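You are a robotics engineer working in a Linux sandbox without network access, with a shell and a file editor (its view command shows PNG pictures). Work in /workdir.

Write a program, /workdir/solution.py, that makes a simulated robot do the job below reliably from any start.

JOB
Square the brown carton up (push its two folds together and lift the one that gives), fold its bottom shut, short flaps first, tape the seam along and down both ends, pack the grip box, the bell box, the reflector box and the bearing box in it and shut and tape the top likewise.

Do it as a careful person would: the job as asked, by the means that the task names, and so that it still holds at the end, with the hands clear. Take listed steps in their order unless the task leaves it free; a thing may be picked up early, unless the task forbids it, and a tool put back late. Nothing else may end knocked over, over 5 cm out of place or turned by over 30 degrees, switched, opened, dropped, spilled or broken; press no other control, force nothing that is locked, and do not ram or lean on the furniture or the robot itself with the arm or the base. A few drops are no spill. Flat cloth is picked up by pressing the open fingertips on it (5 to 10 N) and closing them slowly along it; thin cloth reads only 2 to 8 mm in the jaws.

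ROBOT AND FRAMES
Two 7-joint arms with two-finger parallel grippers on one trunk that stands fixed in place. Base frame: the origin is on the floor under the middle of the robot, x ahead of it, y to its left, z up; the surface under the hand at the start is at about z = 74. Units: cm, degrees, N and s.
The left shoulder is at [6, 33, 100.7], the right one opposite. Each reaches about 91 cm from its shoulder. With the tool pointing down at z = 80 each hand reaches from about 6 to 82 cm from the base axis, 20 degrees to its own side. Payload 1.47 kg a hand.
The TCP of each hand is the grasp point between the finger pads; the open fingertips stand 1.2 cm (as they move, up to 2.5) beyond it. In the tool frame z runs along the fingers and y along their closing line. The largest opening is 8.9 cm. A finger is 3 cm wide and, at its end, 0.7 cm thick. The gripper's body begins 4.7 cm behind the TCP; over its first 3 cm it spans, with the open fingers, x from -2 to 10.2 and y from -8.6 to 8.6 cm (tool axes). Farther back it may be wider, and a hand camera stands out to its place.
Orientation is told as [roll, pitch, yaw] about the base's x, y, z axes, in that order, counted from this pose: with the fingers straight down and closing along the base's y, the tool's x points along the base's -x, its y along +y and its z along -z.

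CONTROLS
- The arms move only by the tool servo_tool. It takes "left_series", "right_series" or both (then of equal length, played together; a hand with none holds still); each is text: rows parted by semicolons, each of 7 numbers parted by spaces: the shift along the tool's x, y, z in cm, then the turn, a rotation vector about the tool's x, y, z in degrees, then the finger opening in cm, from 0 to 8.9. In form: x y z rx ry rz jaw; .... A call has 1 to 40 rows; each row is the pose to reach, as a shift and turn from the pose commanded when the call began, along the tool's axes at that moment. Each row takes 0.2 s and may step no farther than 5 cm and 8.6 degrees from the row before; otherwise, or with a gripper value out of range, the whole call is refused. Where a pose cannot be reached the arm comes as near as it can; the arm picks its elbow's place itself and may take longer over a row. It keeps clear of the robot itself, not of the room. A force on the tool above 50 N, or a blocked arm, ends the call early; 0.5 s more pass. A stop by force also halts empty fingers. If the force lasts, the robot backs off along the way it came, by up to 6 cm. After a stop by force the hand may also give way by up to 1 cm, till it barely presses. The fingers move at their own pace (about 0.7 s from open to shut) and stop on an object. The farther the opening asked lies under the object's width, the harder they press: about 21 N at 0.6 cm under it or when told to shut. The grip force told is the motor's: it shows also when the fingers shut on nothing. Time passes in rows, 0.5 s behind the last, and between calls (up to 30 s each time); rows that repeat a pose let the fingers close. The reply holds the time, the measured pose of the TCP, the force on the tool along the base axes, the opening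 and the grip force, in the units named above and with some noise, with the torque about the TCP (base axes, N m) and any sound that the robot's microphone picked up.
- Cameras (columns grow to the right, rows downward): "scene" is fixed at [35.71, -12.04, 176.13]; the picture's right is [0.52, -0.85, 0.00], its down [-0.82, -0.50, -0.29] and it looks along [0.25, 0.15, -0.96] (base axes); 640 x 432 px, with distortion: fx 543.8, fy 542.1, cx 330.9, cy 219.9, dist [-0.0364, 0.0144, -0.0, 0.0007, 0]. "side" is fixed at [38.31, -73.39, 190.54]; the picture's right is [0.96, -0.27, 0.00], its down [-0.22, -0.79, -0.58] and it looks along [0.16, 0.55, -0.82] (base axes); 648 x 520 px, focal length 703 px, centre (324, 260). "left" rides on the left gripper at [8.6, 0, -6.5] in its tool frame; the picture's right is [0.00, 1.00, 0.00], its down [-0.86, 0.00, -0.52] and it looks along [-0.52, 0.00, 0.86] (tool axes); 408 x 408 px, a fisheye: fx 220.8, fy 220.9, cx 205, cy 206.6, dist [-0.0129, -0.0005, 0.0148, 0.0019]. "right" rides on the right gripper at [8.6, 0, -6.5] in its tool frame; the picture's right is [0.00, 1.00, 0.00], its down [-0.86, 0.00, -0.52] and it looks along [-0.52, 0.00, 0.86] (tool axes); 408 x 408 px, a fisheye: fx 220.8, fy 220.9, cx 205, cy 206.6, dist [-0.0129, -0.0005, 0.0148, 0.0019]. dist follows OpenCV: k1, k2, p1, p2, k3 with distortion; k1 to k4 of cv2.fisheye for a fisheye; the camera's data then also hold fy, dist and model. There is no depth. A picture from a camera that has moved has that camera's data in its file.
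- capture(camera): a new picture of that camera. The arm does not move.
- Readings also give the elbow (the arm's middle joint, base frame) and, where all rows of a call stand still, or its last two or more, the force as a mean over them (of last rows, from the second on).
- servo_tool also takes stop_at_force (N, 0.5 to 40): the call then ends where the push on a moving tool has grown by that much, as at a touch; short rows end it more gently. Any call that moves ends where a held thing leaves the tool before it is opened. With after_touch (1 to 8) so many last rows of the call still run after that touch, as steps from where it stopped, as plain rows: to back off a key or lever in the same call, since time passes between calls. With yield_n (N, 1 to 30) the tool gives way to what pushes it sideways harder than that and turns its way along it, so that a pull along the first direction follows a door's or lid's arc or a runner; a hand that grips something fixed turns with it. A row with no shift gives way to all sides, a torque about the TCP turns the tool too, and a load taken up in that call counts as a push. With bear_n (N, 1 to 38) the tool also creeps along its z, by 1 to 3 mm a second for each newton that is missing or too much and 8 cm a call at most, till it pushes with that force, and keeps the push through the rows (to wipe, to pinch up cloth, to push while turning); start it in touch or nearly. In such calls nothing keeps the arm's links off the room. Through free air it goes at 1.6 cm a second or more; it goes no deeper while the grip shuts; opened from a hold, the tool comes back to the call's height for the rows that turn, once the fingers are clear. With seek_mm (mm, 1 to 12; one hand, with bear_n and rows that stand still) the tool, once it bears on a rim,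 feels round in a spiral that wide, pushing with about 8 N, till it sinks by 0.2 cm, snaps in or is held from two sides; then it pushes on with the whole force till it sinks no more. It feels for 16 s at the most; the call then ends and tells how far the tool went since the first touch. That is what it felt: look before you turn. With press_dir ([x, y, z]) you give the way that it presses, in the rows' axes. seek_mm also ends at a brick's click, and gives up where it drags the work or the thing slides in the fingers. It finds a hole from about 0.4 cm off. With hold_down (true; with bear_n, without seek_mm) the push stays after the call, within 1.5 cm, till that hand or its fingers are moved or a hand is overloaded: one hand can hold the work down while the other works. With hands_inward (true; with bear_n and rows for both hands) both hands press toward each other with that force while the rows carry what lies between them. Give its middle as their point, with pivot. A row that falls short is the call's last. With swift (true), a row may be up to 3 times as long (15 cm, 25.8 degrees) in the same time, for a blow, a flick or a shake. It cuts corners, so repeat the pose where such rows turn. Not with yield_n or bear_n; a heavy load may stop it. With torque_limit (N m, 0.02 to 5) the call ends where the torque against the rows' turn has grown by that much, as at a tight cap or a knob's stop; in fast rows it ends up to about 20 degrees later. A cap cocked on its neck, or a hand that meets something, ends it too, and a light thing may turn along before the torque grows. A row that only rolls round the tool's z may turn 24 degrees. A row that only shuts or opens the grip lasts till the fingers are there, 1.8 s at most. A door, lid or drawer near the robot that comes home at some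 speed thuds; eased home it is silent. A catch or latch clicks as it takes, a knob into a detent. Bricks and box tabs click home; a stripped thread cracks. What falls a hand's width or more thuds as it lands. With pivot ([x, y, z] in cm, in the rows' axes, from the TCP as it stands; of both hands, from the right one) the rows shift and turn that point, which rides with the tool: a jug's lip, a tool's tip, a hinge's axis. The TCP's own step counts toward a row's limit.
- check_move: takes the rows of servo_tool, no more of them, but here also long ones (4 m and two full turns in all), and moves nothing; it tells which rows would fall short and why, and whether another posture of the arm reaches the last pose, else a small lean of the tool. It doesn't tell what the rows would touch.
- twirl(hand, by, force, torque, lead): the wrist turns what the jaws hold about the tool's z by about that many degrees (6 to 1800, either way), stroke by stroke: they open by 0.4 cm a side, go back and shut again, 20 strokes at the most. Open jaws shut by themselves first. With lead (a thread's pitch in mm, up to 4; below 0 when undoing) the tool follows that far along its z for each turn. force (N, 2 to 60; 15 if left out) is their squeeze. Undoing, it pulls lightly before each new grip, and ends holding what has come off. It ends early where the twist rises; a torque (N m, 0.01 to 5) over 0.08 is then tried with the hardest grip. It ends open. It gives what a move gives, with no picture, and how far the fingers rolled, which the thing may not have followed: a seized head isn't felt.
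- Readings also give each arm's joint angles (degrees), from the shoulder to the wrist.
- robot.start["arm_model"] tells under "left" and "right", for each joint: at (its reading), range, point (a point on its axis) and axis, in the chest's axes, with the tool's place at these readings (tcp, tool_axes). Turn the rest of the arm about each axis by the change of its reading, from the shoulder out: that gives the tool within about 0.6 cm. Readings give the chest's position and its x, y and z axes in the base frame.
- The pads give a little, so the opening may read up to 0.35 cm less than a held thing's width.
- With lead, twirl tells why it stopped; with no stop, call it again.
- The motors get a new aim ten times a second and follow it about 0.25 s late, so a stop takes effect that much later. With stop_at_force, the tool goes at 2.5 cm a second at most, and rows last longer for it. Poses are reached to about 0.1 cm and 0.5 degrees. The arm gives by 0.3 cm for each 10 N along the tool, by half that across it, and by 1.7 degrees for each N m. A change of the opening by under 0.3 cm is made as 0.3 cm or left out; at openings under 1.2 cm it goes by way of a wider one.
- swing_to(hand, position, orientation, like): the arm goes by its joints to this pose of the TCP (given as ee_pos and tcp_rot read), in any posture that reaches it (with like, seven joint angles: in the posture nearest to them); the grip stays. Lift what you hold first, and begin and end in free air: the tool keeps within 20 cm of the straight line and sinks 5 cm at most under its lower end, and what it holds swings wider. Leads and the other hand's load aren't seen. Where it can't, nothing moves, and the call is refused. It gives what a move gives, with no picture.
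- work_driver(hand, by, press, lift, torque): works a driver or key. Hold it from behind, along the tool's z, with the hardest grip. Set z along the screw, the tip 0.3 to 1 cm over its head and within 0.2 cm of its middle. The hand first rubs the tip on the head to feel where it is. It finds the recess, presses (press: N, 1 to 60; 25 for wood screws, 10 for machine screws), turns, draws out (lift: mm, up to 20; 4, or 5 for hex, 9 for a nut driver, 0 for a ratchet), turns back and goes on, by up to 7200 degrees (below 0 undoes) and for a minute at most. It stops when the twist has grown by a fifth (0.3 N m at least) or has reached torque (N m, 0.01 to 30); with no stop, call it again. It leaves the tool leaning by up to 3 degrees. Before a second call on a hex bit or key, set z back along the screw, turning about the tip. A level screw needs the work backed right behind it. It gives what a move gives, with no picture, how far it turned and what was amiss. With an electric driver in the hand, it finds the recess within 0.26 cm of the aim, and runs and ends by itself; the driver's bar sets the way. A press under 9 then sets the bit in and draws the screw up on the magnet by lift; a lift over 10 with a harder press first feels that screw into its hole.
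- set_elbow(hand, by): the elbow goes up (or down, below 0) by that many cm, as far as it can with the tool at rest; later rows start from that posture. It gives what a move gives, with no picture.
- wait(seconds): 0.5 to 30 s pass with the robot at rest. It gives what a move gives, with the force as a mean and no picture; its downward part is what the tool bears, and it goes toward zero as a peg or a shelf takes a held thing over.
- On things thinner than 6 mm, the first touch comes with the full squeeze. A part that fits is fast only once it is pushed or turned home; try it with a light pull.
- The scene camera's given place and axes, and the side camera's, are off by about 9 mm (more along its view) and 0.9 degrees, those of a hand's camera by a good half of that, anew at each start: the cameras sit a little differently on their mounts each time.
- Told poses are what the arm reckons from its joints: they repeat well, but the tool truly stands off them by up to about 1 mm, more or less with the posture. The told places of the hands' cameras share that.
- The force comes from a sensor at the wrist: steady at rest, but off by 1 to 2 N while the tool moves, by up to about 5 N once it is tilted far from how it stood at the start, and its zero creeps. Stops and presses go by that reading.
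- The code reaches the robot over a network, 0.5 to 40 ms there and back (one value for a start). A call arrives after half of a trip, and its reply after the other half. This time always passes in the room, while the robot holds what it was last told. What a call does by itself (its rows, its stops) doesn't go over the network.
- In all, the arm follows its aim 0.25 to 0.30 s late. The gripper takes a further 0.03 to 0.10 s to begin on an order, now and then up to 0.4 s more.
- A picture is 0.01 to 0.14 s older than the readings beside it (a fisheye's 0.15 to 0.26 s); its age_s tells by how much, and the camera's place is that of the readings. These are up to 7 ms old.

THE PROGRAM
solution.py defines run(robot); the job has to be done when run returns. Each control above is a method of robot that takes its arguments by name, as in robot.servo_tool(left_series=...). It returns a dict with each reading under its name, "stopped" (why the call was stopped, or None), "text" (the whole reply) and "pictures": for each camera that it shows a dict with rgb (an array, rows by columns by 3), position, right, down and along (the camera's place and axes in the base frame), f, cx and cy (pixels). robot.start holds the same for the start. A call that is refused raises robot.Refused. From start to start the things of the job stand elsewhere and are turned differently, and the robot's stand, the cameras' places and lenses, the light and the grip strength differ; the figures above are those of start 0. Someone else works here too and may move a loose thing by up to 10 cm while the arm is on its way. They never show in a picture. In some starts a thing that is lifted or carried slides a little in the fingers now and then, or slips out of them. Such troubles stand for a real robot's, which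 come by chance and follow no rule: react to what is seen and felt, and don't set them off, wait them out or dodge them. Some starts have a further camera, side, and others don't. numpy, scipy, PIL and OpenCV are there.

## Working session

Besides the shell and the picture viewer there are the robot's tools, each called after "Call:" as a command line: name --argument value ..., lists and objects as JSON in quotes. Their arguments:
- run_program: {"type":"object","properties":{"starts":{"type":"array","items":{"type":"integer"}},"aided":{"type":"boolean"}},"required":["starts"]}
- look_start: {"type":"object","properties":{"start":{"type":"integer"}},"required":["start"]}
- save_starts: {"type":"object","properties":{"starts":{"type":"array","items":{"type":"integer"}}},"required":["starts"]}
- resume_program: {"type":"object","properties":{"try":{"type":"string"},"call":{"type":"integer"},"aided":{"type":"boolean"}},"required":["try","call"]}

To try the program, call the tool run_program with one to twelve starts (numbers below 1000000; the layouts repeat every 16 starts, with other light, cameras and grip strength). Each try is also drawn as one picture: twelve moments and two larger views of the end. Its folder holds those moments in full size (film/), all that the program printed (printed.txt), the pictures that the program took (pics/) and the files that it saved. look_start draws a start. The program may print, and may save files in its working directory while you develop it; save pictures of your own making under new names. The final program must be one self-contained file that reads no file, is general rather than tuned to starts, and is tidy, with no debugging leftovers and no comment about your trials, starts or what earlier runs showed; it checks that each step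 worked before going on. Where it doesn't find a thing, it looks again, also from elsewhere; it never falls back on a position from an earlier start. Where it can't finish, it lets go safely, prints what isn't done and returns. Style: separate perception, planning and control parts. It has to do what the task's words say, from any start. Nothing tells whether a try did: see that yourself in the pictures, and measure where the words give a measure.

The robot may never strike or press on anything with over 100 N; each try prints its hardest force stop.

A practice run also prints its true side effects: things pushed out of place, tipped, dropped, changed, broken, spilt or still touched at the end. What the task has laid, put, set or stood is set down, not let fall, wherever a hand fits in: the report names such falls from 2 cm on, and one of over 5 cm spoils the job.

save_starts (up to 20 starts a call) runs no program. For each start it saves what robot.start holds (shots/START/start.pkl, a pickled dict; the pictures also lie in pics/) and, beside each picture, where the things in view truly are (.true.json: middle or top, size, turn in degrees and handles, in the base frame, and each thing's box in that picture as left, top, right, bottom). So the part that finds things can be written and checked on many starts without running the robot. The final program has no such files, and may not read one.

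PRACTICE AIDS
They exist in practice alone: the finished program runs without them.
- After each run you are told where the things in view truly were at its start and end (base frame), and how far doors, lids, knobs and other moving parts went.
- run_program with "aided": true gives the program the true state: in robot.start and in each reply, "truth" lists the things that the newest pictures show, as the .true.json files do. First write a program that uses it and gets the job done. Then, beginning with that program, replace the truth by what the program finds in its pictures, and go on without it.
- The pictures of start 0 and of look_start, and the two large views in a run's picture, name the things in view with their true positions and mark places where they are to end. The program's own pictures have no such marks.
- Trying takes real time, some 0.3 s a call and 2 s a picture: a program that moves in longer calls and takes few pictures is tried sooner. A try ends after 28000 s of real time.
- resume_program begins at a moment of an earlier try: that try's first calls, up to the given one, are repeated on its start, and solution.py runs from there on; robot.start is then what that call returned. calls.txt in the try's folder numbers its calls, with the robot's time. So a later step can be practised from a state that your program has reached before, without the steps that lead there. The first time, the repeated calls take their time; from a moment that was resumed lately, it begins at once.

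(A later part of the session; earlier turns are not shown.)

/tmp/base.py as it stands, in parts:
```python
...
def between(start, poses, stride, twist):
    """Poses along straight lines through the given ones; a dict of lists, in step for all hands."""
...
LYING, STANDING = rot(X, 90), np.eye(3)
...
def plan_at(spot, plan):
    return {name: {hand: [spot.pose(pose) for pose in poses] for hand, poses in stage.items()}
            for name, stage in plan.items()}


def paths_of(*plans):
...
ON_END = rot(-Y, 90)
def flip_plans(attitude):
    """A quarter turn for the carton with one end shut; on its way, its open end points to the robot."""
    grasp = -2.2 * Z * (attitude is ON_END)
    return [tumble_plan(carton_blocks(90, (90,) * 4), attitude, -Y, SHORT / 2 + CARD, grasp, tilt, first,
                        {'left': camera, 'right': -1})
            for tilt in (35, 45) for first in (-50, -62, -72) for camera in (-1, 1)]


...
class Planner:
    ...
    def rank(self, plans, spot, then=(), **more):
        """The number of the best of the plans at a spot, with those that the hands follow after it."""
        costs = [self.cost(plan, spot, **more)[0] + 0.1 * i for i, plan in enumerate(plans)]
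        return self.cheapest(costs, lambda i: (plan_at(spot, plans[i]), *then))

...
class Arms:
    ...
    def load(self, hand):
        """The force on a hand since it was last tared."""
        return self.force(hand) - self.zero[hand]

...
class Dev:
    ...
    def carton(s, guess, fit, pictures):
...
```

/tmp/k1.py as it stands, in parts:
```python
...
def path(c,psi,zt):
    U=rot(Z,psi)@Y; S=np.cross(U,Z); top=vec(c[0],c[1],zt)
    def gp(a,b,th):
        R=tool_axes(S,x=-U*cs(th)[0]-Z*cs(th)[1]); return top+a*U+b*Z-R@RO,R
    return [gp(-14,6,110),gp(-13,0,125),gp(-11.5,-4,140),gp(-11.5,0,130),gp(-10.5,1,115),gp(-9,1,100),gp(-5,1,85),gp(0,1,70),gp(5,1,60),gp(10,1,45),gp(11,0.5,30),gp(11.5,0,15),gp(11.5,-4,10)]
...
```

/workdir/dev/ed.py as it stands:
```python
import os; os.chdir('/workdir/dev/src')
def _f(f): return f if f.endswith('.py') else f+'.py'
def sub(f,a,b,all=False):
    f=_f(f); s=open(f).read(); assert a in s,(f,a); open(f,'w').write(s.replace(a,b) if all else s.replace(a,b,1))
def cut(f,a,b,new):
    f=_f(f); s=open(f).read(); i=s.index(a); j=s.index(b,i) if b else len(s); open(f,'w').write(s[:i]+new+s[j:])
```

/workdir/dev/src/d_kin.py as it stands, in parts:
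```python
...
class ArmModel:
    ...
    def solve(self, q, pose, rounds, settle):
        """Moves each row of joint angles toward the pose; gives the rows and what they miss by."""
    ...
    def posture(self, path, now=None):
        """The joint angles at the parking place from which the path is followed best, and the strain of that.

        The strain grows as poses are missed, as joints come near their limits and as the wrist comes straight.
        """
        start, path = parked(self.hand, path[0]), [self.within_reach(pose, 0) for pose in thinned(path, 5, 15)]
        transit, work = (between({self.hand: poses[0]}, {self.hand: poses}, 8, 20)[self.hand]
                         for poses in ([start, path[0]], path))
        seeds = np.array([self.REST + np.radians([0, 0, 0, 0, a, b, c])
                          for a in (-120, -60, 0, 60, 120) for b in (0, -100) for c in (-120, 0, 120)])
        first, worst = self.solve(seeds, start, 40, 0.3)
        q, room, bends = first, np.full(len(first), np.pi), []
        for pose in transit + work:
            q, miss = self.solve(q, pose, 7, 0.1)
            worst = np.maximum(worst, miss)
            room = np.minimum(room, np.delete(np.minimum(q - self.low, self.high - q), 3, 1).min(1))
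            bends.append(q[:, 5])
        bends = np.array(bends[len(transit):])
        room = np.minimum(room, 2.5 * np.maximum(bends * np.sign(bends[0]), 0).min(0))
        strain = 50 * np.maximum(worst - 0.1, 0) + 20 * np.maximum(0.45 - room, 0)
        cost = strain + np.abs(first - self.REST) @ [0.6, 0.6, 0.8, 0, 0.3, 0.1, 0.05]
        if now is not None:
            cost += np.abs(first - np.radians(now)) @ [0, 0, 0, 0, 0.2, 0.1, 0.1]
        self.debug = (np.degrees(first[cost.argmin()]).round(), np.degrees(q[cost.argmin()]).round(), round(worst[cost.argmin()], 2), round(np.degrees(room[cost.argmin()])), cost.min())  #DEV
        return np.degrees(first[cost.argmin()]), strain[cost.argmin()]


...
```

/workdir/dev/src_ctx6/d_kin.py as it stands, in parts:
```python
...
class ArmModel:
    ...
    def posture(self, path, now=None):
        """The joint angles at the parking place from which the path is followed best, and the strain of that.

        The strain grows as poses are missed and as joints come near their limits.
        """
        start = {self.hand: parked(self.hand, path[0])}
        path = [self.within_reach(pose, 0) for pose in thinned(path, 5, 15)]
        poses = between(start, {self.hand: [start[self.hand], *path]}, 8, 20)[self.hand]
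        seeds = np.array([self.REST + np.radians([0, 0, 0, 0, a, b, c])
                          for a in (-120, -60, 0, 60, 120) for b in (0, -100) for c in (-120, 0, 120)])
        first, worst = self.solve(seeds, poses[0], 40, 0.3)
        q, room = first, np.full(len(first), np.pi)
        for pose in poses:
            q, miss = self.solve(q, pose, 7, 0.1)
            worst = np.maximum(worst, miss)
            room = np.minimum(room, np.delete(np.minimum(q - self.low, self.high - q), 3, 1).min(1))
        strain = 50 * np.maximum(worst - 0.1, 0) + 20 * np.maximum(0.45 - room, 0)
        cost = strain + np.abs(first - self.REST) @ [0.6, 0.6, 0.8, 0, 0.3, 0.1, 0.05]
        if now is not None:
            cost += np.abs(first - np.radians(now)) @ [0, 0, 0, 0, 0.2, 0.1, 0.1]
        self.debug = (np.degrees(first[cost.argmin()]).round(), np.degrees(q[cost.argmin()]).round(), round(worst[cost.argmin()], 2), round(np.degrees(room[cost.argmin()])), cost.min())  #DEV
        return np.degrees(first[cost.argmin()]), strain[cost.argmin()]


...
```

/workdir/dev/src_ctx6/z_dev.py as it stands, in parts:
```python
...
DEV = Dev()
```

```bash
cd /workdir; cat dev/src/c_see.py; cat dev/mk3.py; cat /tmp/off.sh; cat dev/st.py
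```

```text
# ======================================================================================
# Perception: pictures and the fit of a shape's outline to them
# ======================================================================================

class Picture:
    """One picture of a hand's fisheye camera, its colours scaled so that the table is a neutral 1.

    mount is that camera's error of place and axes, shared by all its pictures.
    """

    def __init__(self, data, mount):
        self.mount = mount
        self.told_place = vec(*data['position'])
        self.told_axes = np.column_stack([data['right'], data['down'], data['along']])
        self.focal = vec(data['f'], data.get('fy', data['f']))
        self.centre = vec(data['cx'], data['cy'])
        self.warp = np.r_[np.asarray(data.get('dist', (0, 0, 0, 0)))[3::-1], 1]
        rgb = cv2.GaussianBlur(np.asarray(data['rgb'], np.float32), (0, 0), 0.7)
        self.size = vec(*rgb.shape[1::-1])
        rows, columns = np.mgrid[0:rgb.shape[0]:4, 0:rgb.shape[1]:4]
        pixels = rgb[rows, columns][self.clear(np.stack([columns, rows], -1))]
        grey = vec(1, 1, 1)
        for spread in (0.3, 0.15):
            share = pixels / grey
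            dull = (np.ptp(share, axis=1) < spread * share.max(1)) & (pixels.max(1) > 40) & (pixels.max(1) < 200)
            if dull.sum() > 50:
                grey = np.median(pixels[dull], 0)
        self.rgb = rgb / grey.astype(np.float32)
        self.hsv = cv2.cvtColor(self.rgb, cv2.COLOR_RGB2HSV)

    def frame(self):
        return self.told_place + self.told_axes @ self.mount[:3], turned(self.told_axes, self.mount[3:])

    def project(self, points):
        place, axes = self.frame()
        local = (points - place) @ axes
        side = np.linalg.norm(local[..., :2], axis=-1, keepdims=True) + 1e-9
        angle = np.minimum(np.arctan2(side, local[..., 2:]), 1.5)
        return self.centre + self.focal * local[..., :2] / side * angle * np.polyval(self.warp, angle ** 2)

    def rays(self, pixels):
        """The directions in which these pixels look."""
        flat = (pixels - self.centre) / self.focal
        radius = np.linalg.norm(flat, axis=1, keepdims=True) + 1e-9
        angles = np.linspace(0, 1.5, 60)
        angle = np.interp(radius, angles * np.polyval(self.warp, angles ** 2), angles)
        return np.hstack([flat / radius * np.sin(angle), np.cos(angle)]) @ self.frame()[1].T

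    def clear(self, pixels):
        """Which pixels lie in the picture and are not hidden by the hand itself."""
        across, down = np.moveaxis((pixels - self.centre) / self.focal, -1, 0)
        inside = np.all((pixels > 2) & (pixels < self.size - 3), -1) & (np.hypot(across, down) < 1.0)
        return inside & ((down < 0.08) | ((np.abs(across) < 0.22) & (down < 0.5)))

    def mask(self, tint):
        hue, saturation, value = np.moveaxis(self.hsv, -1, 0)
        return ((np.abs(wrap(hue - tint.hue)) < tint.spread) & (saturation > tint.saturation[0])
                & (saturation <= tint.saturation[1]) & (value > 0.25)).astype(np.float32)

    def strength(self, tint):
        """How much of the tint's hue each pixel holds; greys give 0."""
        hue, saturation, value = np.moveaxis(self.hsv, -1, 0)
        return saturation * value * np.exp(-(wrap(hue - tint.hue) / (2 * tint.spread + 2)) ** 2)


def sample(image, pixels):
    """The image's values at these pixels, interpolated."""
    flat = np.float32(pixels).reshape(-1, 1, 2)
    parts = [cv2.remap(image, flat[i:i + 30000], None, cv2.INTER_LINEAR) for i in range(0, len(flat), 30000)]
    return np.concatenate(parts or [np.zeros(0)]).reshape(pixels.shape[:-1] + image.shape[2:])


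def edge_marks(blocks, spacing):
    """Points along the blocks' edges, each as its block, its place in that block and the edge's direction."""
    marks = []
    for i, (_, _, half) in enumerate(blocks):
        for axis in np.flatnonzero(half > 0.5):
            count = math.ceil(2 * half[axis] / spacing)
            for signs in ((1, 1), (1, -1), (-1, 1), (-1, -1)):
                marks += [(i, half * np.insert(vec(*signs), axis, k), np.eye(3)[axis])
                          for k in (np.arange(count) + 0.5) / count * 2 - 1]
    return [np.array(part) for part in zip(*marks)]


def block_points(blocks, index, local):
    centres, axes, _ = map(np.array, zip(*blocks))
    return centres[index] + np.einsum('nij,nj->ni', axes[index], local)


def blocked(blocks, eye, points):
    """Which lines of sight through these points meet a block."""
    centres, axes, halves = map(np.array, zip(*blocks))
    start = np.einsum('mji,mj->mi', axes, eye - centres)
    way = np.einsum('mji,nj->nmi', axes, points - eye) + 1e-12
    ends = (-halves - start) / way, (halves - start) / way
    return (np.minimum(*ends).max(2) < np.maximum(*ends).min(2)).any(1)


def outline(picture, blocks, marks):
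    """The marks on the blocks' outline in a picture: their numbers, pixels and outward normals."""
    index, local, direction = marks
    points = block_points(blocks, index, local)
    along = block_points(blocks, index, local + direction) - points
    eye = picture.frame()[0]
    out = np.cross(along, points - eye)
    out /= np.linalg.norm(out, axis=1, keepdims=True) + 1e-9
    out[blocked(blocks, eye, points + 0.03 * out)] *= -1
    pixels = picture.project(points)
    keep = np.flatnonzero(picture.clear(pixels))
    for offset, solid in ((0.03, False), (0.4, False), (0.9, False), (-0.5, True)):
        keep = keep[blocked(blocks, eye, points[keep] + offset * out[keep]) == solid]
    tangents = picture.project(points[keep] + 0.1 * along[keep]) - pixels[keep]
    normals = tangents[:, ::-1] * [1, -1] / (np.linalg.norm(tangents, axis=1, keepdims=True) + 1e-9)
    outward = picture.project(points[keep] + 0.1 * out[keep]) - pixels[keep]
    return keep, pixels[keep], normals * np.sign((normals * outward).sum(1, keepdims=True))


def colour_edges(picture, tint, pixels, normals, reach):
    """Where, along each normal, the tint gives way to something else; nan where it doesn't."""
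    offsets = np.arange(-reach - 3, reach + 3.1, 0.5)
    line = pixels[:, None] + offsets[:, None] * normals[:, None]
    strength, tinted = sample(picture.strength(tint), line), sample(picture.mask(tint), line)
    drop = np.maximum(strength[:, 4:-8] - strength[:, 8:-4], 0)
    real = (np.maximum(tinted[:, :-12], tinted[:, 3:-9]) > 0.5) & (strength[:, 12:] < 0.5 * strength[:, 1:-11])
    offsets = offsets[6:-6]
    score = drop * real * picture.clear(line[:, 12:]) * np.exp(-(offsets / reach) ** 2)
    weight = drop ** 2 * (np.abs(offsets - offsets[score.argmax(1)][:, None]) < 2.1)
    return np.where(score.max(1) > 0.025, weight @ offsets / (weight.sum(1) + 1e-12), np.nan)


class Fit(namedtuple('Fit', 'values share count')):
    """The values fitted, the share of the outline that then lies on an edge, and how many marks that is."""

    @property
    def spot(self):
        return Spot(*self.values[:3])

    def is_sure(self, share):
        return self.share > share and self.count > 15


def fit_outline(pictures, shape, tint, start, doubt, mounts=(), spacing=1.0):
    """Fits shape(*values) to the tint's edges in the pictures; doubt says how sure each start value is.

    The cameras' mounts that are named are corrected along with it.
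    """
    size = len(start)
    prior = np.r_[start, 0.0, np.zeros(6 * len(mounts))]
    doubt = np.r_[doubt, 0.4, np.tile([0.6] * 3 + [0.6] * 3, len(mounts))]
    values = np.concatenate([prior[:size + 1], *mounts])
    marks = edge_marks(shape(*start), spacing)

    def misses(values, seen):
        for i, mount in enumerate(mounts):
            mount[:] = values[size + 1 + 6 * i:][:6]
        points = block_points(shape(*values[:size]), *marks[:2])
        return np.concatenate([((picture.project(points[keep]) - edges) * normals).sum(1) + values[size]
                               for picture, keep, edges, normals in seen])

    for reach in (14, 10, 7, 5, 4, 3, 3):
        blocks, seen, total = shape(*values[:size]), [], 0
        for picture in pictures:
            keep, pixels, normals = outline(picture, blocks, marks)
            offsets = colour_edges(picture, tint, pixels, normals, reach)
            found = np.isfinite(offsets)
            seen.append((picture, keep[found], (pixels + offsets[:, None] * normals)[found], normals[found]))
            total += len(keep)
        slope = np.column_stack([misses(values + 0.01 * step, seen) for step in np.eye(len(values))])
        miss = misses(values, seen)
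        slope = (slope - miss[:, None]) / 0.01
        change = np.zeros(len(values))
        for _ in range(4):
            weight = 0.5 / (1 + ((miss + slope @ change) / (reach / 4)) ** 2)
            change = np.linalg.solve(slope.T * weight @ slope + np.diag(doubt ** -2),
                                     (prior - values) / doubt ** 2 - slope.T * weight @ miss)
        values = values + change
        miss = misses(values, seen)
    count = int((np.abs(miss) < 1.3).sum())
    return Fit(values[:size], count / max(total, 1), count)


def likely_places(pictures, blocks, tint, around, reach, yaws):
    """The best few x, y, yaw near around for blocks given at the origin, by where the tint is seen."""
    cell = 0.5 if reach < 15 else 1.0
    index, local, _ = edge_marks(blocks, 3.0)
    points = block_points(blocks, index, local * 0.85)
    points = points[np.random.default_rng(0).permutation(len(points))[:150]]
    low, high = points.min(0) - 3, points.max(0) + 3
    rim = [vec(x, y, high[2] - 3) for x in np.linspace(low[0], high[0], 5) for y in np.linspace(low[1], high[1], 5)
           if x in (low[0], high[0]) or y in (low[1], high[1])]
    weights = np.r_[np.full(len(points), 1 / len(points)), np.full(len(rim), -0.5 / len(rim))]
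    points = np.vstack([points, rim])
    points[:, 2] = points[:, 2].round()
    half, margin = round(reach / cell), math.ceil(np.hypot(*points.T[:2]).max() / cell) + 1
    line = np.arange(-half - margin, half + margin + 1) * cell
    ground = np.stack(np.meshgrid(around[0] + line, around[1] + line, [0.0], indexing='ij'), -1)[:, :, 0]
    masks, layers = [picture.mask(tint) for picture in pictures], {}
    for z in set(points[:, 2].astype(int)):
        votes = []
        for picture, mask in zip(pictures, masks):
            pixels = picture.project(ground + z * Z)
            votes.append(np.where(picture.clear(pixels), sample(mask, pixels), 2))
        layers[z] = np.where(np.min(votes, 0) > 1, 0.2, np.min(votes, 0))
    scores = np.zeros((len(yaws), 2 * half + 1, 2 * half + 1))
    for score, yaw in zip(scores, yaws):
        for (x, y, z), weight in zip(points @ rot(Z, yaw).T, weights):
            i, j = margin + round(x / cell), margin + round(y / cell)
            score += weight * layers[round(z)][i:i + 2 * half + 1, j:j + 2 * half + 1]
    places, apart = [], round(3 / cell)
    while len(places) < 4 and scores.max() > 0.25:
        k, i, j = np.unravel_index(scores.argmax(), scores.shape)
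        places.append((around[0] + (i - half) * cell, around[1] + (j - half) * cell, yaws[k]))
        scores[:, max(i - apart, 0):i + apart + 1, max(j - apart, 0):j + apart + 1] = 0
    return places


def best_fit(fits):
    return max(fits, key=lambda fit: fit.count * fit.share ** 2)


def find_shape(pictures, shape, tint, near, reach, turn, extra=(), doubt=(), spacing=1.0):
    """The best fit of shape(x, y, yaw, *extra) within a reach and a turn of the spot near."""
    def fit_from(place):
        return fit_outline(pictures, shape, tint, [*place, *extra], [3, 3, 15, *doubt], spacing=spacing)

    fits = [fit_from(near)]
    if not fits[0].is_sure(0.8):
        yaws = near.yaw + np.arange(-turn, turn + 1, 6)
        for place in likely_places(pictures, shape(0, 0, 0, *extra), tint, near, reach, yaws):
            fits.append(fit_from(place))
            if fits[-1].is_sure(0.8):
                break
    return best_fit(fits)


def fit_carton(pictures, guess, reach=12, turn=36):
    flaps = 12 if guess.attitude is STANDING else 0.01
    return find_shape(pictures, guess.shape, CARTON_TINT, guess.spot, reach, turn, guess[3:6], (12, flaps, flaps))


def fit_gun(pictures, near, reach=12, turn=48):
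    return find_shape(pictures, gun_blocks, GUN_TINT, near, reach, turn, spacing=0.5)


def fit_box(pictures, box, near, floor=TRAY_FLOOR, reach=12):
    """Fits a box on whichever face it lies; the values end with its length, width and height."""
    def shape(*values):
        return box_blocks(*values, floor=floor)

    fits = []
    for size in box.attitudes():
        fit = find_shape(pictures, shape, box.tint, near, reach, 90, size, [0.001] * 3, 0.5)
        fits.append(fit._replace(values=np.r_[fit.values[:3], size]))
        if fit.is_sure(0.7):
            break
    return best_fit(fits)


def seam_cover(pictures, carton):
    """The share of the seam along which both flaps show the tape's fuller colour."""
    local = np.array([[(x, y, top_of(carton.middle)) for y in (-4.6, -1.0, 1.0, 4.6)] for x in np.linspace(-9, 9, 19)])
    covered = np.zeros(len(local), bool)
    for picture in pictures:
        pixels = picture.project(carton.spot.point(local))
        saturation = sample(picture.hsv[..., 1], pixels)
        covered |= picture.clear(pixels).all(1) & (saturation[:, 1:3].min(1) > saturation[:, ::3].min(1) + 0.12)
    return covered.mean()


def hub_fit(picture, origin, axes):
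    """How a held gun lies off the place where it is thought to be, by the outline of its red hub.

    Gives the shift of its origin and its pitch between the jaws, both in its own axes.
    """
    mask = cv2.morphologyEx(picture.mask(GLARING_GUN_TINT).astype(np.uint8), cv2.MORPH_OPEN, np.ones((5, 5)))
    contours = cv2.findContours(mask, cv2.RETR_EXTERNAL, cv2.CHAIN_APPROX_NONE)[0]
    blob = max(contours, key=cv2.contourArea, default=None)
    if blob is None or cv2.contourArea(blob) < 6000:
        raise Failed('the tape gun is not seen in the hand')
    pixels = blob[:, 0].astype(float)
    pixels = pixels[(pixels[:, 1] > 2) & (np.linalg.norm((pixels - picture.centre) / picture.focal, axis=1) < 1.02)]
    eye, rays = (picture.frame()[0] - origin) @ axes, picture.rays(pixels) @ axes

    def misses(values):
        R = rot(Y, values[3])
        start, ways = (eye - values[:3]) @ R - HUB, rays @ R
        return np.linalg.norm(start - ways * (start[2] / ways[:, 2:]), axis=1) - HUB_RADIUS

    fit = least_squares(misses, np.zeros(4), loss='soft_l1', f_scale=0.03, x_scale=[1, 1, 1, 8])
    fit = least_squares(misses, fit.x, loss='cauchy', f_scale=0.03, x_scale=[1, 1, 1, 8])
    if np.median(np.abs(fit.fun)) > 0.08:
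        raise Failed('the tape gun is not seen clearly in the hand')
    return fit.x


# ======================================================================================
# Perception: what stands on the table
# ======================================================================================

class Bench:
    """A map of the table: its front edge, and for each kind of obstacle its height and the distance to it."""

    CELL, CORNER, SIZE = 0.5, vec(20, -90), (190, 310)

    def __init__(self, pictures, carton):
        """The flat carton, which lies at this spot in the pictures, is left out."""
        self.ground = np.dstack([np.moveaxis(np.indices(self.SIZE), 0, -1) * self.CELL + self.CORNER,
                                 np.full(self.SIZE, TABLE)])
        rgb, nearest = np.ones(self.SIZE + (3,), np.float32), np.full(self.SIZE, np.inf)
        for picture in pictures:
            pixels = picture.project(self.ground)
            distance = np.linalg.norm(self.ground - picture.frame()[0], axis=-1)
            better = picture.clear(pixels) & (distance < nearest)
            rgb[better], nearest[better] = sample(picture.rgb, pixels)[better], distance[better]
        _, saturation, value = np.moveaxis(cv2.cvtColor(rgb, cv2.COLOR_RGB2HSV), -1, 0)
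        bare = np.isfinite(nearest) & (saturation < 0.2) & (value > 0.65) & (value < 1.5)
        rows = cv2.erode(bare.astype(np.uint8), np.ones((5, 1))).argmax(0) - 2
        self.edge = self.CORNER[0] + self.CELL * np.median(rows[np.abs(self.ground[0, :, 1] - carton.y) < 35])
        local = (self.ground - carton.centre) @ rot(Z, carton.yaw)
        rest = (np.isfinite(nearest) & (self.ground[..., 0] > self.edge + 1.5)
                & np.any(np.abs(local[..., :2]) > [FOLD + 1.5, LONG_HINGE + FLAP + 1.5], -1))
        self.layers = {}
        self.value = np.minimum(value, 1.1)
        self._lay('board', 30, self._hulls(rest & (value > 1.5) & (saturation < 0.25)
                                           & (self.ground[..., 0] > self.edge + 28)), 1)
        self.coloured = rest & (saturation > 0.3) & (value >= 0.55)
        self.rgb = rgb  #DEV

    def _hulls(self, mask):
        filled = np.zeros(self.SIZE, np.uint8)
        for blob in cv2.findContours(mask.astype(np.uint8), cv2.RETR_EXTERNAL, cv2.CHAIN_APPROX_SIMPLE)[0]:
            if cv2.boundingRect(blob)[2] * self.CELL > 16:
                cv2.fillConvexPoly(filled, cv2.convexHull(blob), 1)
        return filled

    def _lay(self, name, height, mask, least):
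        mask = cv2.morphologyEx(mask.astype(np.uint8), cv2.MORPH_OPEN, np.ones((least, least)))
        outside, inside = (cv2.distanceTransform(part, cv2.DIST_L2, cv2.DIST_MASK_PRECISE) for part in (1 - mask, mask))
        self.layers[name] = height, np.clip((outside - inside + mask) * self.CELL, -3, 99)

    def note(self, name, height, mask):
        """Enters a known thing, which then no longer counts among the unknown coloured ones."""
        self._lay(name, height, mask, 1)
        self.coloured &= self.layers[name][1] > 3.5
        self._lay('other things', 7, self.coloured, 5)

    def _under(self, spot, size):
        return np.all(np.abs((self.ground - spot.centre) @ rot(Z, spot.yaw))[..., :2] < size[:2] / 2, -1)

    def note_box(self, box, spot):
        self.note(box.name, box.size[2] + 0.4, self._under(spot, box.size))

    def note_gun(self, spot):
        discs = [np.linalg.norm(self.ground - spot.point(vec(x, y, TABLE)), axis=-1) < r for x, y, r in GUN_DISCS]
        self.note('tape gun', GUN_HEIGHT, np.any(discs, 0))

    def note_tray(self, near):
        """Finds the dark tray by its rim, within a few cm of a place, and enters it."""
        grid = np.meshgrid(*[np.arange(-8, 8.1, 0.5)] * 2, np.arange(0, 180, 3))
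        spots = np.stack(grid, -1).reshape(-1, 3) + level(near)
        inner, outer = (self.value[self._cells(rectangle(*TRAY + margin), spots)].mean(1) for margin in (-1.2, 2.4))
        spot = Spot(*spots[np.argmax(outer - inner)])
        self._lay('tray', 1.4, self._under(spot, TRAY), 1)
        self._lay('tray rim', 1.4, self._under(spot, TRAY) & ~self._under(spot, TRAY - 1.6), 1)

    def _cells(self, points, spots):
        """The cells under the points of each spot's frame."""
        places = (spots[:, :2] - self.CORNER) @ [[1], [1j]] + np.exp(1j * np.radians(spots[:, 2:])) * (points[:, :2] @ [1, 1j])
        return tuple(np.clip(part / self.CELL + 0.5, 0, size - 1).astype(int)
                     for part, size in zip((places.real, places.imag), self.SIZE))

    def forget(self, name):
        self.layers.pop(name, None)

    def clearance(self, points, spots, ignore=()):
        """For each spot, how near the points of its frame come to an obstacle; 5 cm at the most."""
        least = np.full(len(spots), 5.0)
        for name, (height, distance) in self.layers.items():
            near = points[points[:, 2] < TABLE + height + 5]
            if len(near) and name not in ignore:
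                beside, above = distance[self._cells(near, spots)], near[:, 2] - TABLE - height
                apart = np.hypot(np.maximum(beside, 0), np.maximum(above, 0)) + np.minimum(np.maximum(beside, above), 0)
                least = np.minimum(least, apart.min(1))
        return least
#!/usr/bin/env python
"""mk3.py [final] [stop=N] [from=RUNDIR:N]"""
import sys,re,glob,pickle,zlib,base64,py_compile
S='/workdir/dev/src/'
s=''.join(open(S+f+'.py').read() for f in ('a_geo','b_model','c_see','d_kin','e_plan','f_rig','g_eyes','h_gun','i_job'))
A=dict(a.split('=') if '=' in a else (a,1) for a in sys.argv[1:])
if 'final' in A:
    s=''.join(l for l in s.splitlines(True) if not l.rstrip().endswith('#DEV'))
else:
    s+=open(S+'z_dev.py').read()
    if 'stop' in A: s=s.replace('STOP = 99','STOP = '+A['stop'])
    if 'from' in A:
        r,n=A['from'].split(':'); d=glob.glob(f'/workdir/runs/{r}*')[0]; b=open(f'{d}/state_{int(n):02d}.txt').read()
        s=s.replace('RESUME = None',f'RESUME = {b!r}'); print('try',d.split('/')[-1],'call',pickle.loads(zlib.decompress(base64.b64decode(b)))['calls'])
out=A.get('out','/workdir/solution.py')
open(out,'w').write(s); py_compile.compile(out,doraise=True); print('ok',len(s.splitlines()),'lines')
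cd /tmp/w; echo "$@" | tr ' ' '\n' | OMP_NUM_THREADS=1 xargs -P2 -I{} sh -c 'python /workdir/dev/off1.py {} > o{}.txt 2>&1'
for s in "$@"; do echo == $s; grep -vE "Fit|^ t |^edge" o$s.txt | cut -c1-260; done
"""load(run, n) -> (job-like namespace) from a saved state; needs a non-resume solution.py"""
import glob,pickle,zlib,base64,types
exec(open('/workdir/solution.py').read())
def load(run,n):
    d=glob.glob(f'/workdir/runs/{run}*')[0]; b=pickle.loads(zlib.decompress(base64.b64decode(open(f'{d}/state_{n:02d}.txt').read())))
    tup = lambda c: c and Carton(*c[:8], {0: STANDING, 1: LYING, 2: ON_END}[c[8]])
    B=Bench.__new__(Bench); B.ground = np.dstack([np.moveaxis(np.indices(B.SIZE), 0, -1) * B.CELL + B.CORNER, np.full(B.SIZE, TABLE)])
    B.edge, B.coloured, B.layers = b['edge'], b['coloured'], {}
    for k, (h, m) in b['layers'].items(): B._lay(k, h, m, 1)
    M={h:ArmModel(h,b['start']) for h in HANDS}
    return types.SimpleNamespace(b=b,carton=tup(b['carton']),bench=B,models=M,planner=Planner(M,B),spots={k:Spot(*v) for k,v in b['spots'].items()})
def shots(run):
    d=glob.glob(f'/workdir/runs/{run}*')[0]; S=[];f=open(d+'/shots.pkl','rb')
    while True:
        try:s=pickle.load(f)
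        except EOFError:break
        s[2]['rgb']=cv2.imdecode(s[2]['rgb'],1)[...,::-1]; S.append(s)
    return S
```

```bash
cd /workdir; cp -r dev/src dev/src_ctx7; python - <<'E'
import pickle
s=pickle.load(open('shots/0/start.pkl','rb'))
print(s['arm_model']['left']['range'], s['arm_model']['right']['range'])
E
cat dev/off1.py | head -60; grep -n -B3 -A3 "out of reach" runs/036_start17/printed.txt | cut -c1-250 | head -40
```

```text
[[-175.0, 175.0], [-116.0, 118.0], [-175.0, 175.0], [-3.0, 181.0], [-175.0, 175.0], [-95.0, 178.0], [-175.0, 175.0]] [[-175.0, 175.0], [-116.0, 118.0], [-175.0, 175.0], [-3.0, 181.0], [-175.0, 175.0], [-95.0, 178.0], [-175.0, 175.0]]
import io,sys,glob,pickle,time
exec(open('/workdir/solution.py').read())
def plan_all(planner,bench,carton,spots):
    t=time.time()
    goal=planner.opening_spot(carton.spot); print(' t',round(time.time()-t,1))
    def tr(name,f):
        t=time.time()
        try:
            with contextlib.redirect_stdout(io.StringIO()) as o: r=f()
            c=o.getvalue().split()[-1] if o.getvalue() else ''
            P=[r] if isinstance(r,dict) else [r[0],plan_at(r[2],r[1])]; bad=[]
            for p in P:
              for k,st in p.items():
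                for h,ps in st.items():
                    sp=min(planner.models[h].spare(q.p,q.R[:,2]) for q in ps)
                    if sp<0.8: bad.append(f'{k}/{h[0]} spare {sp:.1f}')
                    for L in bench.layers:
                        if L==name or (name in ('tape','gun') and L=='tape gun') or ('box' in name and L=='tray'): continue
                        cl=bench.clearance(swept(ps),np.zeros((1,3)),[x for x in bench.layers if x!=L])[0]
                        if cl<0.7: bad.append(f'{k}/{h[0]} {L} {cl:.1f}')
            if (c and float(c)>2.5) or bad: print(' ',name,c,'; '.join(bad))
            return r
        except Failed as e: print(name,'FAILED',e)
    if goal!=carton.spot: tr('slide',lambda:planner.choose(slide_plans(carton.spot,goal),HERE))
    tr('open',lambda:planner.choose([opening_plan()],goal))
    tr('over',lambda:planner.choose([overbend_plan(FOLD-OPENING_SHIFT,30)],goal))
    tube=Spot(*goal.point(X*(FOLD-OPENING_SHIFT-10))[:2],goal.yaw)
    tr('stand',lambda:planner.choose(stand_up_plans(),tube))
    tr('short',lambda:planner.choose(short_flap_plans(wall_middle(False)),tube))
    t=time.time(); w=planner.work_spot(tube,spots); print(' t',round(time.time()-t,1))
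    tr('drag',lambda:planner.choose([pinch_plan(wall_middle(False),planner.way(tube,w))],HERE))
    tr('long',lambda:planner.choose(long_flap_plans(wall_middle(False),0),w))
    tr('reshort',lambda:planner.choose(short_flap_plans(wall_middle(False)),w))
    for shut in (False,True):
        top=top_of(wall_middle(shut))
        p=tr('tape',lambda:planner.choose(tape_plans(top),w,held=HELD_GUN,ignore=['tape gun']))
        if p: tr('gun',lambda:planner.taking(spots['tape gun'],FLAT_CARTON.at(w),p))
        h=tr('hold2',lambda:planner.choose(second_hold_plans(top),w))
        if h: tr('hold1',lambda:planner.choose(first_hold_plans(top),w,then=[h]))
    tr('flip1',lambda:planner.choose(flip_plans(STANDING),w)); tr('flip2',lambda:planner.choose(flip_plans(ON_END),w))
    tr('flare',lambda:planner.choose(flare_plans(wall_middle(True)),w))
    c=Carton(*w,90,-55,-55,0,90,STANDING)
    packed=[]
    for b in BOXES:
        r=tr(b.name,lambda:(*planner.packing(b,spots[b.name],packed,c),w)); bench.forget(b.name)
        if r:
            q=r[1]['set']['left'][0]; pads=q.p+(finger_length(b.size[1])-.9)*q.R[:,2]; print('     ',b.name,'at',pads[:2],'z',q.R[:,2],'room %.1f'%room_inside([r[1][k]['left'][0]._replace(jaw=b.size[1]+.9) for k in ('set','rise','in')]))
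            if SLOTS[b.name].home: pp=push_plans(*box_blocks(pads[0],pads[1],90,*b.size,floor=0),SLOTS[b.name].home); print('      push room',[round(room_inside(p['down']['left']+p['push']['left']),2) for p in pp]); tr('push',lambda:planner.choose(pp,w,ignore=bench.layers))
            packed+=box_blocks(SLOTS[b.name].home or pads[0],pads[1],90,*b.size,floor=CARTON_FLOOR)
    tr('short2',lambda:planner.choose(short_flap_plans(wall_middle(True)),w))
    tr('long2',lambda:planner.choose(long_flap_plans(wall_middle(True),-55),w))
if __name__=='__main__':
  for f in sorted(glob.glob(f'/workdir/runs/03[01]_start{sys.argv[1]}/survey.pkl')):
    out,st=pickle.load(open(f,'rb'))
    M={h:np.zeros(6) for h in HANDS}; P=[Picture(o[2],M[o[1]]) for o in out[1:]]
    t=time.time()
    fit=fit_carton(P[:2],FLAT_CARTON.at(Spot(60,-15,90)),35,90); print(f,fit,time.time()-t)
    c=FLAT_CARTON.at(fit.spot.facing(90))
    fit=fit_outline(P,c.shape,CARTON_TINT,c[:3],[3,3,10],list(M.values())); c=c.at(fit.spot); print(fit)
    bench=Bench(P[:2],c.spot); spots={}
135-  costs [ 7.3  7.4  1.2  1.2  0.7  0.7 22.2 22.3  2.4  2.5  1.2  1.3] chose 11 1.3
136-  confirm [ 0.1 -0.1  0.1] 0.7 73
137-    squeeze [-2.5  8.1 -0.1] [ 2.1 -8.2 -0.7]
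138:    stop: left hand out of reach, approached as far as the arm can: row 18 (row 18: joint 7 at its end (1 is at the shoulder); short by 0.7 cm and 4.0 degrees)
139:Trying to turn the carton over: left hand out of reach, approached as far as the arm can: row 18 (row 18: joint 7 at its end (1 is at the shoulder); short by 0.7 cm and 4.0 degrees).
140-     in turn_over:1956 > tumble:1944 > move:1486 call 257
141-  carton
142-     [ 55.  -17.2 196.3  92.6  81.7  84.2] 0.77 178
--
145-  costs [ 8.4  7.3  3.2  1.3  3.   0.8 20.5 20.   2.9  2.2  2.1  1.2] chose 11 1.8
146-  confirm [0.1 0.3 0.8] 0.57 53
147-    squeeze [-3.9  8.6 -0.8] [ 3.4 -8.5  2.4]
148:    stop: left hand out of reach, approached as far as the arm can: row 18 (row 18: joint 7 at its end (1 is at the shoulder); short by 0.5 cm and 3.0 degrees)
149:Trying to turn the carton over: left hand out of reach, approached as far as the arm can: row 18 (row 18: joint 7 at its end (1 is at the shoulder); short by 0.5 cm and 3.0 degrees).
150-     in turn_over:1958 > tumble:1944 > move:1486 call 278
151-  carton
152-     [ 54.9 -16.4 195.3  87.8   0.6   0.6] 0.95 194
```

```bash
cd /workdir; python - <<'E'
exec(open('/workdir/dev/ed.py').read())
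cut('d_kin',"        q, room, bends = first,","        strain = 50",'''        q, room = first, np.full(len(first), np.pi)
        for pose in transit + work:
            q, miss = self.solve(q, pose, 7, 0.1)
            worst = np.maximum(worst, miss)
            left = np.minimum(q - self.low, self.high - q)
            left[:, 6] -= np.maximum(0.8 - 3 * np.abs(q[:, 5]), 0)
            room = np.minimum(room, np.delete(left, 3, 1).min(1))
''')
sub('d_kin','''        transit, work = (between({self.hand: poses[0]}, {self.hand: poses}, 8, 20)[self.hand]
                         for poses in ([start, path[0]], path))
''','')
sub('d_kin','for pose in transit + work:','for pose in between({self.hand: start}, {self.hand: path}, 8, 20)[self.hand]:')
sub('d_kin','The strain grows as poses are missed, as joints come near their limits and as the wrist comes straight.','''The strain grows as poses are missed and as joints come near their limits; the last joint needs
        more room where the wrist is straight, since it may whirl there.''')
E
sed -n 72,102p dev/src/d_kin.py; python dev/mk3.py; python - <<'E'
exec(open('/workdir/dev/st.py').read())
for run in ('036_start17','036_start19','036_start16','036_start18'):
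    try: J=load(run,7)
    except Exception as e: print(run,e); continue
    for att in (STANDING,ON_END):
        P=flip_plans(att); i=J.planner.rank(P,J.carton.spot)
        for h,p in paths_of(plan_at(J.carton.spot,P[i])).items():
            J.models[h].posture(p); print(run,h,J.models[h].debug)
E
```

```text
            dq *= np.minimum(1, 0.35 / (np.abs(dq).max(1, keepdims=True) + 1e-9))
            q = np.clip(q + dq, self.low, self.high)

    def posture(self, path, now=None):
        """The joint angles at the parking place from which the path is followed best, and the strain of that.

        The strain grows as poses are missed and as joints come near their limits; the last joint needs
        more room where the wrist is straight, since it may whirl there.
        """
        start, path = parked(self.hand, path[0]), [self.within_reach(pose, 0) for pose in thinned(path, 5, 15)]
        seeds = np.array([self.REST + np.radians([0, 0, 0, 0, a, b, c])
                          for a in (-120, -60, 0, 60, 120) for b in (0, -100) for c in (-120, 0, 120)])
        first, worst = self.solve(seeds, start, 40, 0.3)
        q, room = first, np.full(len(first), np.pi)
        for pose in between({self.hand: start}, {self.hand: path}, 8, 20)[self.hand]:
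            q, miss = self.solve(q, pose, 7, 0.1)
            worst = np.maximum(worst, miss)
            left = np.minimum(q - self.low, self.high - q)
            left[:, 6] -= np.maximum(0.8 - 3 * np.abs(q[:, 5]), 0)
            room = np.minimum(room, np.delete(left, 3, 1).min(1))
        strain = 50 * np.maximum(worst - 0.1, 0) + 20 * np.maximum(0.45 - room, 0)
        cost = strain + np.abs(first - self.REST) @ [0.6, 0.6, 0.8, 0, 0.3, 0.1, 0.05]
        if now is not None:
            cost += np.abs(first - np.radians(now)) @ [0, 0, 0, 0, 0.2, 0.1, 0.1]
        self.debug = (np.degrees(first[cost.argmin()]).round(), np.degrees(q[cost.argmin()]).round(), round(worst[cost.argmin()], 2), round(np.degrees(room[cost.argmin()])), cost.min())  #DEV
        return np.degrees(first[cost.argmin()]), strain[cost.argmin()]


def parked(hand, pose):
    """The pose with the same orientation in free air above the hand's own side."""
    return pose._replace(p=PARKED_WRIST[hand] + WRIST_BACK * pose.R[:, 2])
ok 2248 lines
  costs [ 7.3  7.4  1.2  1.2  0.7  0.7 22.2 22.3  2.4  2.5  1.2  1.3] chose 11 1.3
036_start17 left (array([  58.,  -38.,  -38.,  136.,   26.,   -2., -126.]), array([-42.,  53.,  82., 120., -20.,  27., -27.]), np.float64(0.0), 27, np.float64(2.171345554728184))
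036_start17 right (array([ -5., -32.,  -5., 131.,  77.,  70.,   8.]), array([-11.,  40.,  -5.,  69.,  34., 108.,  66.]), np.float64(0.0), 70, np.float64(1.1344577597215908))
  costs [ 7.   6.   3.1  1.1  3.   0.8 15.9 15.4  2.4  1.9  1.8  1.2] chose 11 1.6
036_start17 left (array([  58.,  -38.,  -38.,  136.,   26.,   -2., -126.]), array([-41.,  56.,  79., 121., -25.,  24., -26.]), np.float64(0.0), 25, np.float64(2.5552226492546373))
036_start17 right (array([ -5., -32.,  -5., 131.,  77.,  70.,   8.]), array([-10.,  42.,  -5.,  71.,  34., 104.,  64.]), np.float64(0.0), 71, np.float64(1.1344577597215908))
  costs [11.9 12.   1.7  1.8  0.6  0.7 39.1 39.2  3.6  3.7  1.3  1.4] chose 11 2.3
036_start19 left (array([  57.,  -37.,  -39.,  137.,   22.,   -3., -122.]), array([-49.,  57.,  86., 123., -28.,  28., -22.]), np.float64(0.0), 23, np.float64(3.0553088675054525))
036_start19 right (array([ -5., -32.,  -5., 131.,  77.,  72.,   8.]), array([ -8.,  42.,  -4.,  66.,  35., 108.,  68.]), np.float64(0.0), 70, np.float64(1.143221205369589))
  costs [ 9.4  9.4  1.6  1.4  1.2  0.7 26.9 27.   2.6  2.7  1.2  1.3] chose 11 3.1
036_start19 left (array([  57.,  -37.,  -39.,  137.,   22.,   -3., -122.]), array([-48.,  59.,  82., 124., -32.,  25., -22.]), np.float64(0.0), 20, np.float64(3.9960587987545155))
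036_start19 right (array([ -5., -32.,  -5., 131.,  77.,  72.,   8.]), array([ -7.,  44.,  -4.,  69.,  35., 104.,  66.]), np.float64(0.0), 69, np.float64(1.143221205369589))
036_start16 [Errno 2] No such file or directory: '/workdir/runs/036_start16/state_07.txt'
  costs [ 1.6  1.6  0.6  0.7  0.8  0.9 18.3 18.4  2.1  2.2  1.3  1.4] chose 2 0.6
036_start18 left (array([  1., -33.,   1., 132.,  78.,  56.,  22.]), array([ 1., 46., -1., 69., 55., 93., 92.]), np.float64(0.0), 60, np.float64(1.0805661300186362))
036_start18 right (array([ -6., -32.,  -4., 131.,  75.,  64.,  20.]), array([-2., 43., -2., 73., 55., 93., 90.]), np.float64(0.0), 62, np.float64(1.1282445660610683))
  costs [ 5.   1.9  9.3  0.9 20.4  1.1 14.4 13.9  2.3  1.9  1.7  1.5] chose 10 1.7
036_start18 left (array([  3., -31.,   1., 131.,  83.,  42.,  12.]), array([ 4., 42., -1., 74., 47., 83., 86.]), np.float64(0.0), 38, np.float64(1.1294766135845369))
036_start18 right (array([ -4., -30.,  -3., 130.,  80.,  51.,  10.]), array([ 1., 39., -2., 78., 47., 83., 84.]), np.float64(0.0), 40, np.float64(1.1245759089077274))
```

```bash
cd /workdir; ls runs/036_start17 | head -30; sed -n 245,260p runs/036_start17/calls.txt | cut -c1-200; cat runs/037*/printed.txt | cut -c1-220 | head -40
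```

```text
bench.png
calls.txt
film
film.png
fit_0024.jpg
fit_0044.jpg
fit_0064.jpg
fit_0086.jpg
fit_0104.jpg
fit_0123.jpg
fit_0138.jpg
fit_0156.jpg
fit_0240.jpg
fit_0269.jpg
fit_0290.jpg
fit_0309.jpg
fit_0328.jpg
fit_0347.jpg
pics
printed.txt
shots.pkl
solution.py
state_01.txt
state_02.txt
state_03.txt
state_04.txt
state_05.txt
state_06.txt
state_07.txt
state_08.txt
245 555.2 s servo_tool
246 557.2 s swing_to
247 562.3 s servo_tool
248 562.3 s capture
249 566.5 s servo_tool
250 570.0 s swing_to
251 572.6 s swing_to
252 575.7 s servo_tool
253 575.7 s capture
254 575.7 s capture
255 581.6 s servo_tool
256 584.1 s servo_tool
257 588.2 s servo_tool
258 588.2 s capture
259 589.8 s servo_tool
260 591.3 s servo_tool
    POSTURE left (array([ 90., -45., -53., 106., 153., -29., -75.]), array([ 16.,  14.,  11., 118.,  78.,  51.,  91.]), np.float64(2.31), 0, np.float64(123.67907425231613))
    POSTURE left (array([-10.,  -9.,  -3., 114., -99., -54.,  16.]), array([-46.,  71.,  84., 123., -33.,  22., -17.]), np.float64(0.0), 0, np.float64(11.305973648499837))
    POSTURE left (array([-11.,  -9.,  -3., 115., -91., -53., 175.]), array([-46.,  66.,  83., 126., -41.,  17., 164.]), np.float64(3.76), 0, np.float64(193.7389359115314))
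    POSTURE left (array([-11.,  -9.,  -3., 115., -91., -53.,   2.]), array([-46.,  66.,  83., 126., -41.,  17., -16.]), np.float64(0.0), 0, np.float64(10.835843612246968))
    POSTURE left (array([ 47., -36., -31., 137.,  33.,   8.,  57.]), array([171., -97., -57.,  77., 103., -77.,   4.]), np.float64(0.0), 1, np.float64(11.212082729062114))
    POSTURE left (array([ -11.,  -10.,   -4.,  113., -105.,  -45.,   21.]), array([-34.,  35.,  70., 116.,  28.,  35., -56.]), np.float64(0.0), 0, np.float64(10.942534349955432))
    POSTURE left (array([ 61., -40., -45., 138.,  -4.,  -2.,  79.]), array([-42.,  47.,  81., 121.,  -8.,  25., 145.]), np.float64(0.0), 0, np.float64(11.701305237025194))
    POSTURE left (array([-12., -11.,  -4., 116., -93., -44.,   4.]), array([-39.,  37.,  77., 121.,  13.,  25., -50.]), np.float64(0.0), 0, np.float64(10.751999365294377))
    POSTURE left (array([ 78., -34., -58., 103., 175., -27., -99.]), array([ 15.,   6.,   8., 129.,  83.,  51.,  88.]), np.float64(5.47), 0, np.float64(281.9725622116549))
    POSTURE left (array([-11.,  -9.,  -4., 114., -99., -49.,  17.]), array([-58.,  73.,  86., 133., -46.,  20.,  -6.]), np.float64(0.0), 0, np.float64(11.412406054624526))
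    POSTURE left (array([-11., -10.,  -4., 116., -90., -48., 175.]), array([-57.,  63.,  85., 136., -47.,  12., 172.]), np.float64(3.74), 0, np.float64(192.66508611617738))
    POSTURE left (array([  63.,  -42.,  -41.,  137.,   24.,   -2., -125.]), array([ 144.,  -91.,  -70.,  114.,   99.,  -52., -160.]), np.float64(0.0), 10, np.float64(8.242036036954895))
    POSTURE left (array([  62.,  -23.,  -56.,  106., -155.,  -25., -117.]), array([ -14.,   40.,   40.,   91., -145.,  -49.,  -62.]), np.float64(0.52), 0, np.float64(33.454199260716315))
    POSTURE left (array([ -12.,  -11.,   -4.,  114., -105.,  -41.,   23.]), array([-54.,  46.,  86., 128.,   4.,  27., -38.]), np.float64(0.0), 0, np.float64(10.755406075694316))
    POSTURE left (array([ 55., -36., -41., 137.,   7.,  -5.,  73.]), array([-56.,  54.,  88., 131., -29.,  23., 163.]), np.float64(0.0), 0, np.float64(11.549415989389862))
    POSTURE left (array([-12., -12.,  -4., 117., -92., -39.,   4.]), array([-56.,  46.,  88., 132., -12.,  20., -30.]), np.float64(0.0), 0, np.float64(10.755426169396282))
    POSTURE left (array([  -9.,   -7.,   -3.,  113., -100.,  -62.,   14.]), array([ 21.,  67., -28.,  44., -95., -89., 103.]), np.float64(2.8), 6, np.float64(143.98205905099624))
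    POSTURE left (array([ -9.,  -8.,  -3., 114., -93., -61.,   2.]), array([  16.,   72.,  -17.,   27., -106.,  -84.,  106.]), np.float64(0.54), 11, np.float64(29.020060470842193))
    POSTURE left (array([ 31., -33., -18., 134.,  60.,  25.,  34.]), array([ 11.,  35.,   7.,  83.,  50.,  73., 105.]), np.float64(0.0), 7, np.float64(9.028872629443535))
    POSTURE left (array([ -10.,   -8.,   -3.,  113., -104.,  -54.,   17.]), array([-23.,  50.,  58.,  86.,  13.,  60., -56.]), np.float64(0.0), 0, np.float64(11.0213492341309))
    POSTURE left (array([ 14., -30.,  -6., 130.,  81.,  30.,  13.]), array([ 13.,  81., 108.,  11., 121., -90., -47.]), np.float64(3.95), 0, np.float64(203.7498527367227))
    POSTURE left (array([-11.,  -9.,  -3., 114., -95., -53.,   3.]), array([-29.,  50.,  66.,  94.,   4.,  49., -57.]), np.float64(0.0), 0, np.float64(10.997777851675854))
```

```bash
cd /workdir; cat >> dev/src/z_dev.py <<'E'
import builtins
def print(*a, **k):
    if not hasattr(DEV, 'robot'): return builtins.print(*a, **k)
    with open('log.txt', 'a') as f: builtins.print(*a, **k, file=f)
    if str(a[0]).startswith(('Trying', 'Stopped', 'The ')): builtins.print(str(a[0])[:160])
E
python dev/mk3.py
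```

```text
ok 2253 lines
```

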